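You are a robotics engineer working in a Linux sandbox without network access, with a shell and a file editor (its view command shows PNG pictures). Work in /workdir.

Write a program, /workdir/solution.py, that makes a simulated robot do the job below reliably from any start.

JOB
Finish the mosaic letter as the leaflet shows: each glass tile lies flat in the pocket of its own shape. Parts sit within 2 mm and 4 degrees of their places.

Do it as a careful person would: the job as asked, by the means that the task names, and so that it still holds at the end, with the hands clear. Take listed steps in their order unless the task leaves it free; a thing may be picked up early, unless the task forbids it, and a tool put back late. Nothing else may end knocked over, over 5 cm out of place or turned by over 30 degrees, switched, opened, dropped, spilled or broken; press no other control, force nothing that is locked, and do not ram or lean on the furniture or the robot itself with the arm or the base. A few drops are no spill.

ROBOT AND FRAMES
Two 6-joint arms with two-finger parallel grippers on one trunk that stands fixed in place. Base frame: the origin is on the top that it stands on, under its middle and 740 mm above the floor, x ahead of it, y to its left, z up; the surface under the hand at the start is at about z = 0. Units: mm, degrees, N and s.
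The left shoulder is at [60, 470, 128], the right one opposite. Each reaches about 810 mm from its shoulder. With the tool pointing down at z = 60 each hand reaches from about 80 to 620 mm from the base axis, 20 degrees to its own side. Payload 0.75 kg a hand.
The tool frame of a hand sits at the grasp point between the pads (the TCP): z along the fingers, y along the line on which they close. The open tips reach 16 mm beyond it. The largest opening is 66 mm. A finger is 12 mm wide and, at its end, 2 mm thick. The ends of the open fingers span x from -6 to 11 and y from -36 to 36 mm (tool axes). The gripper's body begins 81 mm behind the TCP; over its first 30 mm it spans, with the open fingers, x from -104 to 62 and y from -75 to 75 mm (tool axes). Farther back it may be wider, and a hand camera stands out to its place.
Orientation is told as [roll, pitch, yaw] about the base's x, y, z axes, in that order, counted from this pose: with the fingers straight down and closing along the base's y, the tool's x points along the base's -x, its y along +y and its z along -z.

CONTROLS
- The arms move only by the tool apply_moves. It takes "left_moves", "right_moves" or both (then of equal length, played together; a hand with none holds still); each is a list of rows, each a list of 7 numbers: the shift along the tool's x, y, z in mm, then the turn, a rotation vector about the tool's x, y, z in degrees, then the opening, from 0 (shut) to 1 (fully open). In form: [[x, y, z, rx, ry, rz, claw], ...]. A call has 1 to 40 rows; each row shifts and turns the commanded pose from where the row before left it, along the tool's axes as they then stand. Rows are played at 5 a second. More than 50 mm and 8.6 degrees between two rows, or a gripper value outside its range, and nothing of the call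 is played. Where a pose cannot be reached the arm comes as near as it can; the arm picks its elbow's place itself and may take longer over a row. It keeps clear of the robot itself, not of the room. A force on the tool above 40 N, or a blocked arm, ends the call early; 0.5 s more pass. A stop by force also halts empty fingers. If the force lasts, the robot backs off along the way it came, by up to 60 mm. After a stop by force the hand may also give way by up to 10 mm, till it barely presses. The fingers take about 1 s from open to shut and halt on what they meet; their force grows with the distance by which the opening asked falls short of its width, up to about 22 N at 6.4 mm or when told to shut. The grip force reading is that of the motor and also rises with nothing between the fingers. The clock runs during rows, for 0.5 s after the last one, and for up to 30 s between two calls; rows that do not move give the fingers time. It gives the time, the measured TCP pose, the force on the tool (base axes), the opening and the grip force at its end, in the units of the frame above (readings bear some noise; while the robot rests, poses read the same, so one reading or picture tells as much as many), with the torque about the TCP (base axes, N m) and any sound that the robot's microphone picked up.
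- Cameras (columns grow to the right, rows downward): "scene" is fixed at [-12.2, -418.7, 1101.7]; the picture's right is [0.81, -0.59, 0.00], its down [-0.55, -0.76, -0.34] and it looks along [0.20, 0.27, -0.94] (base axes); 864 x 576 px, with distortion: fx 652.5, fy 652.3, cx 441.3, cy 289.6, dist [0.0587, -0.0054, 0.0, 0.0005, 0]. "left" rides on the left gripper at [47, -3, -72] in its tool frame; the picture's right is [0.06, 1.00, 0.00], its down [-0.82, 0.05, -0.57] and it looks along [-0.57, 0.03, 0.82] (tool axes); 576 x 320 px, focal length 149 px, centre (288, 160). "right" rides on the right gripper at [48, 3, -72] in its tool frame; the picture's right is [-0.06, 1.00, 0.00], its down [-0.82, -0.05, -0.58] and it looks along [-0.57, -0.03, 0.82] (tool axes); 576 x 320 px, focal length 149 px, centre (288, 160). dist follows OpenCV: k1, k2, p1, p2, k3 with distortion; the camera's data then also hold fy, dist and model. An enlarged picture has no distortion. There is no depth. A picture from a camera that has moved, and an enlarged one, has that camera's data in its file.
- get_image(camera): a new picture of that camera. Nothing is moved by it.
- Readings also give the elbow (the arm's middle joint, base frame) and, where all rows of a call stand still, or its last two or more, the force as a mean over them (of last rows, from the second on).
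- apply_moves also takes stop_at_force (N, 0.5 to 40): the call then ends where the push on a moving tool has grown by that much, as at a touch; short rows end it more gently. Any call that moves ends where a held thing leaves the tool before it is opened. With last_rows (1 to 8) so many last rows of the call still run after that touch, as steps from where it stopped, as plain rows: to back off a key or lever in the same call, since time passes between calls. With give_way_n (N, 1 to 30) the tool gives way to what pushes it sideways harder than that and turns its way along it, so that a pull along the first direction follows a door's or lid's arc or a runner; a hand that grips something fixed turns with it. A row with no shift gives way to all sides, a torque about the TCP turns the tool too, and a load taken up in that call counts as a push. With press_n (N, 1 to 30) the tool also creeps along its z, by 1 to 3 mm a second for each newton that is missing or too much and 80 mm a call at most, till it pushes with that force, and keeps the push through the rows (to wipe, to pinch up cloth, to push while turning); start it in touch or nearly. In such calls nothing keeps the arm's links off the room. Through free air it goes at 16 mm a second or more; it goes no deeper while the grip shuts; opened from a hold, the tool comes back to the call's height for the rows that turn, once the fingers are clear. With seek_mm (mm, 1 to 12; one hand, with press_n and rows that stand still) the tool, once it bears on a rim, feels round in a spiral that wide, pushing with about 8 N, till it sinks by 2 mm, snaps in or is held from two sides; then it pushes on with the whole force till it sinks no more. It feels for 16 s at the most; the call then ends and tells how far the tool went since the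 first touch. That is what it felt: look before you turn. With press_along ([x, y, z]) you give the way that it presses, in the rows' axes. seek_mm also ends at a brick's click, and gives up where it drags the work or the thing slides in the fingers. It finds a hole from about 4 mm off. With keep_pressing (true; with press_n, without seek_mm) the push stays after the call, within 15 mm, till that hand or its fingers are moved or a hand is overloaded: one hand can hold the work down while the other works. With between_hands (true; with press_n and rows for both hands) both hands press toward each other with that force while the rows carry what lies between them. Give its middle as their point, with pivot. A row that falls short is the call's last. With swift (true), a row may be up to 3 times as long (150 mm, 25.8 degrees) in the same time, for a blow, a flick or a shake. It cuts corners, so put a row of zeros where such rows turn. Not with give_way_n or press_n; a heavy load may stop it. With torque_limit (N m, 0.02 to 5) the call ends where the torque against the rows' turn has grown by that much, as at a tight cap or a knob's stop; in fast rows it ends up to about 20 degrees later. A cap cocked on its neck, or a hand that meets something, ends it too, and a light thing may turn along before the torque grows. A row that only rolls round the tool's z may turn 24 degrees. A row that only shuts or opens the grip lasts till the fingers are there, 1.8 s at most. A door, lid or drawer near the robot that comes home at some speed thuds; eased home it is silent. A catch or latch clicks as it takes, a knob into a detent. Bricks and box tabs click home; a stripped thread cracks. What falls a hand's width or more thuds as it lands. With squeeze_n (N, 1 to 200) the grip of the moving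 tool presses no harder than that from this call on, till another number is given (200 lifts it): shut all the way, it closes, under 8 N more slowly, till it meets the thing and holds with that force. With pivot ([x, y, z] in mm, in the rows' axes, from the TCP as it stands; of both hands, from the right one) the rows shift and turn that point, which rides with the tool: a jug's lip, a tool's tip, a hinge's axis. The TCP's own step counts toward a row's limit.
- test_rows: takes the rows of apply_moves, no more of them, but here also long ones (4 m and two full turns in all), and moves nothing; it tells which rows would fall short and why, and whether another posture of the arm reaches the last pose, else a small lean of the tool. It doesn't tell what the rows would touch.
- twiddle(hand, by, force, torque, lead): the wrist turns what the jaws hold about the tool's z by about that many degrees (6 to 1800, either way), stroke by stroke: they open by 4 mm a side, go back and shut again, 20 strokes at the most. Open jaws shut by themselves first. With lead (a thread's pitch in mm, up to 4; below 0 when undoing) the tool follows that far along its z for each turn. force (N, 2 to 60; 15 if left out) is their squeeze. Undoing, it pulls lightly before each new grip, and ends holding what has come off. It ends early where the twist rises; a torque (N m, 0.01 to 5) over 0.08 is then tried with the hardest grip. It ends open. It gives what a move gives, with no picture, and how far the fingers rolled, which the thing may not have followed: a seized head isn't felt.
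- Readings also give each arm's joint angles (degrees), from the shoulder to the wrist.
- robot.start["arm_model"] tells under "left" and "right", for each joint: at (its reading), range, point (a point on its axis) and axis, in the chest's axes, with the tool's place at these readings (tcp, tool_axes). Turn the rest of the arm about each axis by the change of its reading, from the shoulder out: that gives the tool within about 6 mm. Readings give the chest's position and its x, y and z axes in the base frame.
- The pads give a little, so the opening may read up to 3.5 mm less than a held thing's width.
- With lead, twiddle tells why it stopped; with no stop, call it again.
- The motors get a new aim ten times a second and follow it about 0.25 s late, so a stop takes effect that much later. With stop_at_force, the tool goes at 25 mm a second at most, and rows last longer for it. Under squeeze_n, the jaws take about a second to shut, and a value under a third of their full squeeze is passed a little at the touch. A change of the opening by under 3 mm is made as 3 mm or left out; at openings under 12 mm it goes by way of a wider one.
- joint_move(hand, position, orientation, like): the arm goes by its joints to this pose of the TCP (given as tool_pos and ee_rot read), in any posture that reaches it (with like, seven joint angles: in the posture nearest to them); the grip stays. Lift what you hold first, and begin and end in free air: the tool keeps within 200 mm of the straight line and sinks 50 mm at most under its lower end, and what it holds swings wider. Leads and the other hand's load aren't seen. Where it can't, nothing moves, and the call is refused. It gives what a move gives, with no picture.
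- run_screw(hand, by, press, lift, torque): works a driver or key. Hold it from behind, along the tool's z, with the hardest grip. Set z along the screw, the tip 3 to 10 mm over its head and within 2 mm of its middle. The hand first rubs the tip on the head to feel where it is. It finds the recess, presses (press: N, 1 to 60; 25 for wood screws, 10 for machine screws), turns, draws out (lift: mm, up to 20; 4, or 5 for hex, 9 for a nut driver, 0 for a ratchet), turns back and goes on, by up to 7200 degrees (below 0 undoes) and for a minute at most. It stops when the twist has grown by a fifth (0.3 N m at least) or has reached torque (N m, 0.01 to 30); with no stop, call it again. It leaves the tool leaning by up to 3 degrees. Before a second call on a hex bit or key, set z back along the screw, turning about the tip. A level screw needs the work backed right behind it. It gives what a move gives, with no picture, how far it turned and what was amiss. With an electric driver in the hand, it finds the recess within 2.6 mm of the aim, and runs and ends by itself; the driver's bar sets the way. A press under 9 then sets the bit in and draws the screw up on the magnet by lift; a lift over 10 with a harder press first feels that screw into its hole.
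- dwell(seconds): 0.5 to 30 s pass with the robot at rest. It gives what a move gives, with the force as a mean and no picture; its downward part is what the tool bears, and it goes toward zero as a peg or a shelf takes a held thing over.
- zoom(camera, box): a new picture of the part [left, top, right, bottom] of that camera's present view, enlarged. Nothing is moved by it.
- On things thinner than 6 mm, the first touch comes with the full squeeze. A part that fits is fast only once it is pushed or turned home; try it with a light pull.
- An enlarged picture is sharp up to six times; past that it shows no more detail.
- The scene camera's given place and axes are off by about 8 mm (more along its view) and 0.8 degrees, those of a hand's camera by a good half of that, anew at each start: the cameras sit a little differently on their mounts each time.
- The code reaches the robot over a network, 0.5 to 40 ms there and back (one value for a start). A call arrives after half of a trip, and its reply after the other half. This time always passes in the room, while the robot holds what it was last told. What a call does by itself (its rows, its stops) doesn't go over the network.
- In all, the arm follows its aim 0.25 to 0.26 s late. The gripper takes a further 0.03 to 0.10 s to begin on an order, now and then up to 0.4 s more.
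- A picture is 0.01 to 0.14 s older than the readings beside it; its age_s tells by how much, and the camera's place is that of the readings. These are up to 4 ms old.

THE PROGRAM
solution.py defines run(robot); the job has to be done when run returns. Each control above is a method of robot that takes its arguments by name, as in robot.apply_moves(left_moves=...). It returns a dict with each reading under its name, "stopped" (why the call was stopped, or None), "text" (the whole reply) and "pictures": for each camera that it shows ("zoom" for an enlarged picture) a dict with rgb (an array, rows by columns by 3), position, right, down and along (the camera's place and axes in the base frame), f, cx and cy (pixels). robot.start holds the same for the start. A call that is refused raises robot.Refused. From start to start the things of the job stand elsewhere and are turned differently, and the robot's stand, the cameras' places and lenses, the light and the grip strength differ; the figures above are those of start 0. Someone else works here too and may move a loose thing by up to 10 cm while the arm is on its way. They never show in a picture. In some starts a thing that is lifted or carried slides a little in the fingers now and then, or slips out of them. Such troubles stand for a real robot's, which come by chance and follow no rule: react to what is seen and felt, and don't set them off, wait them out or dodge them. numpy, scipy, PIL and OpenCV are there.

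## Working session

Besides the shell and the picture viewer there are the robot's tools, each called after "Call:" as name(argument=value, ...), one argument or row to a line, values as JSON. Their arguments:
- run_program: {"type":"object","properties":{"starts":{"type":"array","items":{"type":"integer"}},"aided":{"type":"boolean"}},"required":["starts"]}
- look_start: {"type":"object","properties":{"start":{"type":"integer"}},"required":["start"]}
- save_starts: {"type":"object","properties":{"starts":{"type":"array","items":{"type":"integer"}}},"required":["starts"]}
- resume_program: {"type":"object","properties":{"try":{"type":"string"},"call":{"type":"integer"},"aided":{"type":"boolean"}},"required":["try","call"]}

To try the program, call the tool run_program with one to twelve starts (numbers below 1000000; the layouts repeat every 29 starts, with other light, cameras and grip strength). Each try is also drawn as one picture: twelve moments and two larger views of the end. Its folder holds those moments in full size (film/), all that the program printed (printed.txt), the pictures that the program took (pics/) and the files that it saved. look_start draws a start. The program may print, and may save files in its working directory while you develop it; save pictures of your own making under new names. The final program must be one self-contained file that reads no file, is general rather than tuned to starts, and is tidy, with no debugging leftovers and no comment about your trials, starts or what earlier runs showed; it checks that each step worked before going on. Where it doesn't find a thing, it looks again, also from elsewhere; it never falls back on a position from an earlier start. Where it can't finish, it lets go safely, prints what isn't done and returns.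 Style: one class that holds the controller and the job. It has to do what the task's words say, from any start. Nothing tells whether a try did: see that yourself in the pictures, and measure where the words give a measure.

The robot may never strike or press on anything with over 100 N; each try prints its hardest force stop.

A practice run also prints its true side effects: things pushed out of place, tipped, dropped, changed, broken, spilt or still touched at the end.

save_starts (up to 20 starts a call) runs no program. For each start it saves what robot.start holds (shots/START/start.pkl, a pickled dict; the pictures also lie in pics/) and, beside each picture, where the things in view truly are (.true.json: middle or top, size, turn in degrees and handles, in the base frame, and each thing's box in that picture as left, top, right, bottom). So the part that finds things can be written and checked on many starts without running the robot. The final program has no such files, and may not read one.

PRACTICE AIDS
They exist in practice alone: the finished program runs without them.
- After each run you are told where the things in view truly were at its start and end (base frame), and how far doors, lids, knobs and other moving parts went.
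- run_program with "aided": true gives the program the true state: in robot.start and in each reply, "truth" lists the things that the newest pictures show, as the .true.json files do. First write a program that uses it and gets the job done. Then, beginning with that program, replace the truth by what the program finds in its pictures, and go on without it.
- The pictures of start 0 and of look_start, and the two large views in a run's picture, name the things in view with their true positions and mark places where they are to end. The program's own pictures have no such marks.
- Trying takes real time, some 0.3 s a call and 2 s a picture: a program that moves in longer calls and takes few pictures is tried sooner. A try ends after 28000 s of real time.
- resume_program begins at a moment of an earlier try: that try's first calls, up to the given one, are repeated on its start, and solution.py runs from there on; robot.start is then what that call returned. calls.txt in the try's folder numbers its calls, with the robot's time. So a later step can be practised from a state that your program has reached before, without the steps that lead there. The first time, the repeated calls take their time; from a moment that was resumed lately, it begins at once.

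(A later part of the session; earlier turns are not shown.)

Call:
run_program(
  starts=[2,9,13,17],
  aided=true,
)

```text
start 2: the program ran to its end; ended at 1680 s after 1229 calls; force stops 0; side effects: none; picture: runs/028_start2/film.png
truly, at the start (base frame, mm): glass tile middle [306.0, -403.0, 7.0], turned 73.0 degrees; glass tile middle [337.0, 531.0, 7.0], turned -147.0 degrees; glass tile middle [75.0, -230.0, 7.0], turned 139.0 degrees; glass tile middle [201.0, 497.0, 7.0], turned -79.0 degrees; glass tile middle [406.0, -182.0, 7.0], turned 11.0 degrees; glass tile middle [120.0, 268.0, 7.0], turned -53.0 degrees; glass tile middle [340.0, -83.0, 7.0], turned -80.0 degrees; glass tile middle [312.0, -193.0, 7.0], turned 117.0 degrees; glass tile middle [207.0, 336.0, 7.0], turned -49.0 degrees; glass tile middle [350.0, 436.0, 7.0], turned 102.0 degrees; glass tile middle [301.0, 269.0, 7.0], turned -131.0 degrees; glass tile middle [231.0, -255.0, 7.0], turned 103.0 degrees; masking tape middle [600.0, -480.0, 13.0], turned -40.0 degrees; mosaic letter blank middle [302.0, 90.0, 16.0], turned -90.0 degrees; leaflet middle [570.0, 91.0, 133.0], turned -88.0 degrees
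truly, at the end (base frame, mm): glass tile middle [380.0, 175.0, 33.0], turned -90.0 degrees; glass tile middle [345.0, 175.0, 33.0], turned -90.0 degrees; glass tile middle [309.0, 174.0, 33.0], turned -91.0 degrees; glass tile middle [268.0, 168.0, 33.0], turned -90.0 degrees; glass tile middle [241.0, 146.0, 33.0], turned -89.0 degrees; glass tile middle [224.0, 117.0, 33.0], turned -90.0 degrees; glass tile middle [223.0, 85.0, 33.0], turned -90.0 degrees; glass tile middle [233.0, 40.0, 33.0], turned -90.0 degrees; glass tile middle [270.0, 16.0, 33.0], turned -90.0 degrees; glass tile middle [318.0, 7.0, 33.0], turned -90.0 degrees; glass tile middle [356.0, 6.0, 33.0], turned -90.0 degrees; glass tile middle [386.0, 6.0, 33.0], turned -90.0 degrees; masking tape middle [600.0, -480.0, 13.0], turned -40.0 degrees; glue bottle middle [600.0, 660.0, 88.0], turned -80.0 degrees; mosaic letter blank middle [302.0, 90.0, 16.0], turned -90.0 degrees
not flat; looking again
not flat; looking again
not flat; looking again
not flat; looking again
not flat; looking again
not flat; looking again
not flat; looking again
not flat; looking again
not flat; looking again
the left arm stopped in row 4 (left hand): the held thing left the tool; the commanded pose is now the measured one; looking again
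not flat; looking again
not flat; looking again
not flat; looking again
not flat; looking again
not flat; looking again
not flat; looking again
All twelve tiles lie flat in their pockets.

start 9: the program ran to its end; ended at 1282 s after 965 calls; force stops 0; side effects: none; picture: runs/028_start9/film.png
truly, at the start (base frame, mm): glass tile middle [67.0, -267.0, 7.0], turned 64.0 degrees; glass tile middle [277.0, 191.0, 7.0], turned 134.0 degrees; glass tile middle [366.0, -272.0, 7.0], turned -81.0 degrees; glass tile middle [128.0, 161.0, 7.0], turned 156.0 degrees; glass tile middle [403.0, -481.0, 7.0], turned -7.0 degrees; glass tile middle [140.0, 336.0, 7.0], turned 177.0 degrees; glass tile middle [409.0, -196.0, 7.0], turned 78.0 degrees; glass tile middle [199.0, -247.0, 7.0], turned -4.0 degrees; glass tile middle [501.0, 239.0, 7.0], turned -20.0 degrees; glass tile middle [380.0, 174.0, 7.0], turned 165.0 degrees; glass tile middle [192.0, 233.0, 7.0], turned 177.0 degrees; glass tile middle [97.0, -38.0, 7.0], turned -130.0 degrees; mosaic letter blank middle [302.0, -10.0, 16.0], turned -90.0 degrees; leaflet middle [568.0, -88.0, 133.0], turned -88.0 degrees
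truly, at the end (base frame, mm): glass tile middle [379.0, 74.0, 33.0], turned -90.0 degrees; glass tile middle [345.0, 75.0, 33.0], turned -90.0 degrees; glass tile middle [308.0, 74.0, 33.0], turned -90.0 degrees; glass tile middle [268.0, 69.0, 33.0], turned -90.0 degrees; glass tile middle [240.0, 46.0, 33.0], turned -91.0 degrees; glass tile middle [224.0, 18.0, 33.0], turned -91.0 degrees; glass tile middle [223.0, -16.0, 33.0], turned -89.0 degrees; glass tile middle [232.0, -60.0, 33.0], turned -90.0 degrees; glass tile middle [270.0, -86.0, 33.0], turned -90.0 degrees; glass tile middle [317.0, -94.0, 33.0], turned -90.0 degrees; glass tile middle [355.0, -94.0, 33.0], turned -91.0 degrees; glass tile middle [385.0, -95.0, 33.0], turned -90.0 degrees; glue bottle middle [600.0, 560.0, 88.0], turned -80.0 degrees; masking tape middle [600.0, -580.0, 13.0], turned -40.0 degrees
not flat; looking again
not flat; looking again
not flat; looking again
not flat; looking again
not flat; looking again
tile 5 is not where it was; looking again
not flat; looking again
not flat; looking again
not flat; looking again
not flat; looking again
All twelve tiles lie flat in their pockets.

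start 13: the program ran to its end; ended at 1201 s after 844 calls; force stops 0; side effects: none; picture: runs/028_start13/film.png
truly, at the start (base frame, mm): glass tile middle [191.0, -282.0, 7.0], turned -11.0 degrees; glass tile middle [391.0, 258.0, 7.0], turned 71.0 degrees; glass tile middle [455.0, -200.0, 7.0], turned -12.0 degrees; glass tile middle [310.0, 281.0, 7.0], turned -144.0 degrees; glass tile middle [273.0, -165.0, 7.0], turned 130.0 degrees; glass tile middle [279.0, 383.0, 7.0], turned -113.0 degrees; glass tile middle [363.0, -66.0, 7.0], turned -106.0 degrees; glass tile middle [453.0, -298.0, 7.0], turned -123.0 degrees; glass tile middle [126.0, 97.0, 7.0], turned -102.0 degrees; glass tile middle [45.0, 189.0, 7.0], turned -138.0 degrees; glass tile middle [410.0, 510.0, 7.0], turned -69.0 degrees; glass tile middle [254.0, -86.0, 7.0], turned 142.0 degrees; mosaic letter blank middle [302.0, 90.0, 16.0], turned -90.0 degrees; leaflet middle [543.0, 86.0, 133.0], turned -87.0 degrees
truly, at the end (base frame, mm): glass tile middle [379.0, 176.0, 33.0], turned -90.0 degrees; glass tile middle [345.0, 176.0, 33.0], turned -89.0 degrees; glass tile middle [308.0, 175.0, 33.0], turned -90.0 degrees; glass tile middle [267.0, 169.0, 33.0], turned -90.0 degrees; glass tile middle [241.0, 145.0, 33.0], turned -90.0 degrees; glass tile middle [224.0, 118.0, 33.0], turned -89.0 degrees; glass tile middle [223.0, 84.0, 33.0], turned -89.0 degrees; glass tile middle [232.0, 40.0, 33.0], turned -90.0 degrees; glass tile middle [271.0, 15.0, 33.0], turned -90.0 degrees; glass tile middle [319.0, 8.0, 33.0], turned -90.0 degrees; glass tile middle [356.0, 8.0, 33.0], turned -90.0 degrees; glass tile middle [387.0, 7.0, 33.0], turned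 -90.0 degrees; masking tape middle [600.0, -480.0, 13.0], turned -40.0 degrees; glue bottle middle [600.0, 660.0, 88.0], turned -80.0 degrees; mosaic letter blank middle [302.0, 91.0, 16.0], turned -90.0 degrees
not flat; looking again
not flat; looking again
not flat; looking again
the right arm stopped in row 7 (right hand): the held thing left the tool; the commanded pose is now the measured one; looking again
not flat; looking again
the left arm stopped in row 4 (left hand): the held thing left the tool; the commanded pose is now the measured one; looking again
tile 7 is not where it was; looking again
not flat; looking again
not flat; looking again
All twelve tiles lie flat in their pockets.

start 17: the program ran to its end; ended at 1243 s after 902 calls; force stops 0; side effects: none; picture: runs/028_start17/film.png
truly, at the start (base frame, mm): glass tile middle [67.0, -273.0, 7.0], turned -116.0 degrees; glass tile middle [237.0, 439.0, 7.0], turned 82.0 degrees; glass tile middle [391.0, -86.0, 7.0], turned -91.0 degrees; glass tile middle [472.0, 474.0, 7.0], turned 83.0 degrees; glass tile middle [320.0, -76.0, 7.0], turned -81.0 degrees; glass tile middle [72.0, 181.0, 7.0], turned 67.0 degrees; glass tile middle [171.0, -248.0, 7.0], turned 102.0 degrees; glass tile middle [423.0, -167.0, 7.0], turned -70.0 degrees; glass tile middle [289.0, 280.0, 7.0], turned -60.0 degrees; glass tile middle [207.0, 353.0, 7.0], turned 164.0 degrees; glass tile middle [220.0, 586.0, 7.0], turned 20.0 degrees; glass tile middle [433.0, -292.0, 7.0], turned 151.0 degrees; mosaic letter blank middle [302.0, 90.0, 16.0], turned -90.0 degrees; leaflet middle [565.0, 120.0, 133.0], turned -89.0 degrees
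truly, at the end (base frame, mm): glass tile middle [378.0, 176.0, 33.0], turned -89.0 degrees; glass tile middle [344.0, 176.0, 33.0], turned -89.0 degrees; glass tile middle [307.0, 175.0, 33.0], turned -89.0 degrees; glass tile middle [267.0, 168.0, 33.0], turned -90.0 degrees; glass tile middle [239.0, 145.0, 33.0], turned -90.0 degrees; glass tile middle [224.0, 117.0, 33.0], turned -89.0 degrees; glass tile middle [223.0, 83.0, 33.0], turned -89.0 degrees; glass tile middle [232.0, 40.0, 33.0], turned -89.0 degrees; glass tile middle [271.0, 15.0, 33.0], turned -90.0 degrees; glass tile middle [319.0, 7.0, 33.0], turned -90.0 degrees; glass tile middle [356.0, 7.0, 33.0], turned -89.0 degrees; glass tile middle [387.0, 8.0, 33.0], turned -90.0 degrees; masking tape middle [600.0, -480.0, 13.0], turned -40.0 degrees; glue bottle middle [600.0, 660.0, 88.0], turned -80.0 degrees; mosaic letter blank middle [302.0, 91.0, 16.0], turned -89.0 degrees; leaflet middle [565.0, 120.0, 133.0], turned -89.0 degrees
not flat; looking again
not flat; looking again
not flat; looking again
the left arm stopped in row 4 (left hand): the held thing left the tool; the commanded pose is now the measured one; looking again
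not flat; looking again
not flat; looking again
not flat; looking again
the fingers do not get down beside tile 11; looking again
not flat; looking again
All twelve tiles lie flat in their pockets.
```

```bash
cd /workdir; grep -h VERIFY runs/028*/log.txt | awk '{$1="";print}' | grep "\] \[" | sed 's/ VERIFY//' | cut -c1-70 | grep False | head -50; for s in 2 13 17; do grep -B9 -A6 "TROUBLE the.*stopped" runs/028_start$s/log.txt | cut -c1-150; echo ==; done
```

```text
 0 [59, 60, 61] False 6 [26.0, 44.0] [0.0 -0.5 3.1]
 1 [78, 79, 80] False 7 [26.0, 44.0] [0.0 -0.4 3.4]
 1 [87, 88, 89] False 8 [25.0, 45.0] [-0.3 -0.2 3.4]
 5 [135, 136, 137] False 9 [26.0, 47.0] [0.3 -0.5 3.7]
 8 [182, 183, 184] False 5 [26.0, 46.0] [-0.0 -0.9 3.6]
 11 [215, 216, 217] False 9 [26.0, 46.0] [-0.6 -0.3 2.9]
 0 [61, 62, 63] False 7 [26.0, 44.0] [0.9 -0.6 3.1]
 0 [73, 74, 75] False 7 [26.0, 46.0] [-1.1 -0.3 3.6]
 4 [119, 120, 121] False 10 [24.0, 48.0] [-0.0 -0.2 3.2]
 6 [149, 150, 151] False 7 [26.0, 45.0] [-1.5 0.2 2.6]
 10 [187, 188, 189] False 7 [26.0, 46.0] [-0.5 -0.1 1.5]
 10 [199, 200, 201] False 7 [26.0, 46.0] [0.1 0.6 4.8]
 11 [220, 221, 222] False 8 [26.0, 44.0] [0.8 0.8 4.9]
 0 [45, 46, 47] False 6 [26.0, 44.0] [0.2 0.2 4.3]
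 1 [61, 62, 63] False 8 [26.0, 45.0] [-0.5 -0.1 4.0]
 1 [70, 71, 72] False 0 [31.0, 44.0] [-0.0 -0.1 3.4]
 2 [89, 90, 91] False 8 [26.0, 45.0] [-0.1 0.1 3.4]
 3 [108, 109, 110] False 6 [26.0, 45.0] [0.3 -0.5 5.2]
 5 [137, 138, 139] False 8 [26.0, 47.0] [0.1 -0.7 3.5]
 5 [150, 151, 152] False 8 [26.0, 46.0] [0.3 -0.0 4.4]
 6 [170, 171, 172] False 8 [26.0, 45.0] [0.1 0.6 4.1]
 6 [182, 183, 184] False 8 [26.0, 45.0] [-0.1 -0.5 4.5]
 8 [212, 213, 214] False 7 [25.0, 47.0] [0.1 -1.6 3.9]
 8 [224, 225, 226] False 8 [25.0, 47.0] [-0.2 -0.8 4.2]
 10 [251, 252, 253] False 7 [26.0, 46.0] [0.0 -0.3 4.0]
 10 [263, 264, 265] False 7 [26.0, 46.0] [0.8 -0.7 3.8]
 11 [287, 288, 289] False 9 [26.0, 46.0] [0.2 1.6 6.2]
 11 [299, 300, 301] False 7 [26.0, 44.0] [0.3 1.0 3.8]
 1 [62, 63, 64] False 9 [25.0, 47.0] [0.6 -0.5 3.9]
 1 [71, 72, 73] False 8 [26.0, 47.0] [0.0 0.6 3.0]
 2 [90, 91, 92] False 11 [25.0, 46.0] [0.6 0.3 4.6]
 3 [109, 110, 111] False 7 [26.0, 47.0] [0.4 -0.7 4.4]
 4 [129, 130, 131] False 7 [25.0, 45.0] [0.2 -0.8 4.4]
 4 [144, 145, 146] False 10 [24.0, 48.0] [0.1 -0.1 4.5]
 8 [181, 182, 183] False 7 [25.0, 47.0] [0.3 -1.2 4.4]
 11 [221, 222, 223] False 7 [26.0, 46.0] [1.0 1.3 3.4]
 11 [234, 235, 236] False 10 [26.0, 47.0] [1.1 1.2 4.1]
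 900    load True [-6.2 -0.1 0.4 0.1 -1.6 0.4] open 38.9/40.1 seen 0.76
 904    steer [0.8 0.4 3.3 0.4 -0.4 0.1] -> 2 True 0.8 [0.5 0.4 2.1 0.2 -0.3 -0.0]
 905    lower [-0.6 -1.0 0.3 -0.5 0.3 0.0] F [-1.2, -14.1, 5.4]
 907 PLAN 6 red [129 134 0] left lean 12 stage 0 tilt 0 cost 0.5  (0s; real 1091)
 916    fit #190 red s1.00 n109 z -0.4 tilt 0.0 d [0.7 -0.2 -0.4 0.0 0.0 0.1]
 917    steer [0.4 0.5 -9.7 0.4 0.2 0.0] -> 1 True 0.6 [0.7 0.5 -1.0 0.3 0.1 0.0]
 920    steer [-1.6 0.3 0.8 0.1 0.1 -0.3] -> 2 True 0.5 [0.2 -0.1 0.5 0.1 0.1 0.1]
 922    fit #191 red s0.99 n69 z 0.1 tilt 0.1 d [-0.4 -0.1 0.1 0.0 -0.1 -0.4]
 922    load True [-0.3 0.0 -0.7 -0.2 -0.1 0.4] open 39.3/40.1 seen 0.79
 924 TROUBLE the left arm stopped in row 4 (left hand): the held thing left the tool; the commanded pose is now the measured one
 924 RECOVER 6 [130 124 36]
 926   search [130 124]
 931   spot #192-192 glimpse 6:0.91(126,109) 10:0.64(126,109) 11:0.62(128,110) 0s
 931   spot #193-193 close 6:1.00(126,109) 1s
 931 PLAN 6 red [126 109 0] left lean 12 stage 0 tilt 0 cost 0.5  (0s; real 1125)
 937    fit #194 red s1.00 n110 z -0.2 tilt 0.0 d [0.2 -0.5 -0.2 0.0 0.0 0.4]
==
 474 MISLAY True [-1.0 1.7 0.0 0.0 0.0 0.0]
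 480 VERIFY 3 [116, 117, 118] True 0 [27.0, 40.0] [0.7 -0.9 -0.3]
 484 PLAN 4 orange [269 -166 0] right lean 0 stage 0 tilt 0 cost 0.3 -> [130 -60] (4s; real 606)
 487    fit #119 orange s1.00 n103 z -0.2 tilt 0.0 d [-0.9 0.7 -0.2 -0.0 0.0 1.9]
 488    steer [0.2 -2.6 -10.2 -0.1 -0.0 2.1] -> 1 True 0.2 [-0.2 -0.4 -1.0 -0.1 -0.0 0.2]
 490    steer [-0.3 -0.8 -1.2 -0.2 0.0 -0.3] -> 1 True 0.6 [-0.1 -0.4 0.5 0.1 -0.1 0.0]
 492    fit #120 orange s1.00 n93 z -0.0 tilt 0.1 d [-0.1 0.1 -0.0 -0.0 0.1 -0.4]
 492    load True [0.5 -0.0 -0.6 0.2 -0.1 0.4] open 41.0/42.2 seen 0.76
 494    route n8 zmax 46 mid-room 27 0.0s
 496 TROUBLE the right arm stopped in row 7 (right hand): the held thing left the tool; the commanded pose is now the measured one
 496 RECOVER 4 [140 -56 44]
 498   search [140 -56]
 500   spot #121-121 glimpse 4:0.82(201,-84) 11:0.76(251,-86) 4:0.61(247,-22) 11:0.61(247,-21) 4:0.61(252,-84) 11:0.60(199,-84) 0s
 500   spot #122-123 close 4:1.00(201,-84) 2s
 500 PLAN 4 orange [201 -84 0] left lean 0 stage 0 tilt 0 cost 0.3  (0s; real 624)
 509    fit #124 orange s1.00 n86 z -0.1 tilt 0.0 d [0.4 0.2 -0.1 0.0 0.0 1.0]
--
 603    steer [0.4 1.1 -2.3 -0.1 0.1 -0.2] -> 0 True 0.9 
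 604    lower [-2.1 1.1 -1.1 1.1 0.8 0.2] F [-2.2, 0.7, 3.6]
 607 PLAN 5 green [248 271 0] left lean 0 stage 0 tilt 0 cost 0.7  (0s; real 749)
 608    fit #144 green s1.00 n86 z -0.2 tilt 0.0 d [-0.2 -1.7 -0.2 -0.0 -0.0 0.3]
 609    steer [-1.3 -1.0 -8.2 -0.1 0.1 0.5] -> 1 True 0.5 [-0.6 0.8 -0.6 0.2 0.4 -0.0]
 611    steer [0.2 0.3 -0.7 -0.3 0.0 -0.2] -> 0 True 0.7 
 612    fit #145 green s0.98 n62 z -1.4 tilt 0.0 d [-0.5 1.6 -1.4 -0.0 0.0 -0.6]
 612    load True [-2.0 0.1 0.9 0.1 0.0 0.7] open 38.4/38.7 seen 0.73
 614    route n8 zmax 74 mid-room 26 0.0s
 616 TROUBLE the left arm stopped in row 4 (left hand): the held thing left the tool; the commanded pose is now the measured one
 616 MISLAY True [-1.7 -1.5 0.0 0.0 0.0 0.0]
 616 RECOVER 5 [251 217 75]
 618   search [251 217]
 622   spot #146-146 glimpse 8:0.96(125,96) 0s
 622   spot #147-147 FALLEN 5:1.00(241,283,13,t180) 5s
 622 PLAN 5 green [241 283 13] left lean 48 stage 1 tilt 180 cost 6.9 -> [250 300] (43s; real 811)
==
 537    load True [0.2 0.1 0.7 0.5 -0.9 -0.5] open 41.2/42.2 seen 0.77
 538    steer [0.7 -2.2 0.1 -0.1 0.1 0.2] -> 0 True 0.9 
 539    lower [-0.8 2.7 0.7 0.5 -0.0 -0.2] F [0.7, 1.2, 8.8]
 542 PLAN 4 orange [129 123 0] left lean 0 stage 0 tilt 0 cost 0.3  (0s; real 666)
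 548    fit #127 orange s0.92 n79 z 0.7 tilt 0.0 d [0.2 0.6 0.7 0.0 -0.0 -0.4]
 549    steer [0.4 1.1 -8.7 0.5 -0.1 -0.2] -> 1 True 0.5 [-0.3 0.1 2.2 -0.0 0.2 -0.1]
 551    steer [-0.3 -0.9 -0.9 0.2 0.0 -0.3] -> 1 True 0.8 [-0.0 -0.8 -0.0 0.1 -0.1 0.0]
 553    fit #128 orange s1.00 n66 z -0.3 tilt 0.0 d [-0.8 0.4 -0.3 -0.0 -0.0 -0.9]
 553    load True [-0.9 0.3 0.2 -0.1 -0.2 0.4] open 41.2/42.2 seen 0.76
 554 TROUBLE the left arm stopped in row 4 (left hand): the held thing left the tool; the commanded pose is now the measured one
 554 RECOVER 4 [125 118 35]
 557   search [125 118]
 561   spot #129-129 glimpse 4:0.98(124,119) 11:0.64(126,118) 0s
 561   spot #130-130 close 4:1.00(124,119) 1s
 561 PLAN 4 orange [124 119 0] left lean 0 stage 0 tilt 0 cost 0.3  (0s; real 685)
 567    fit #131 orange s1.00 n86 z 0.3 tilt 0.0 d [-0.5 -0.1 0.3 0.0 -0.0 -0.2]
==
```

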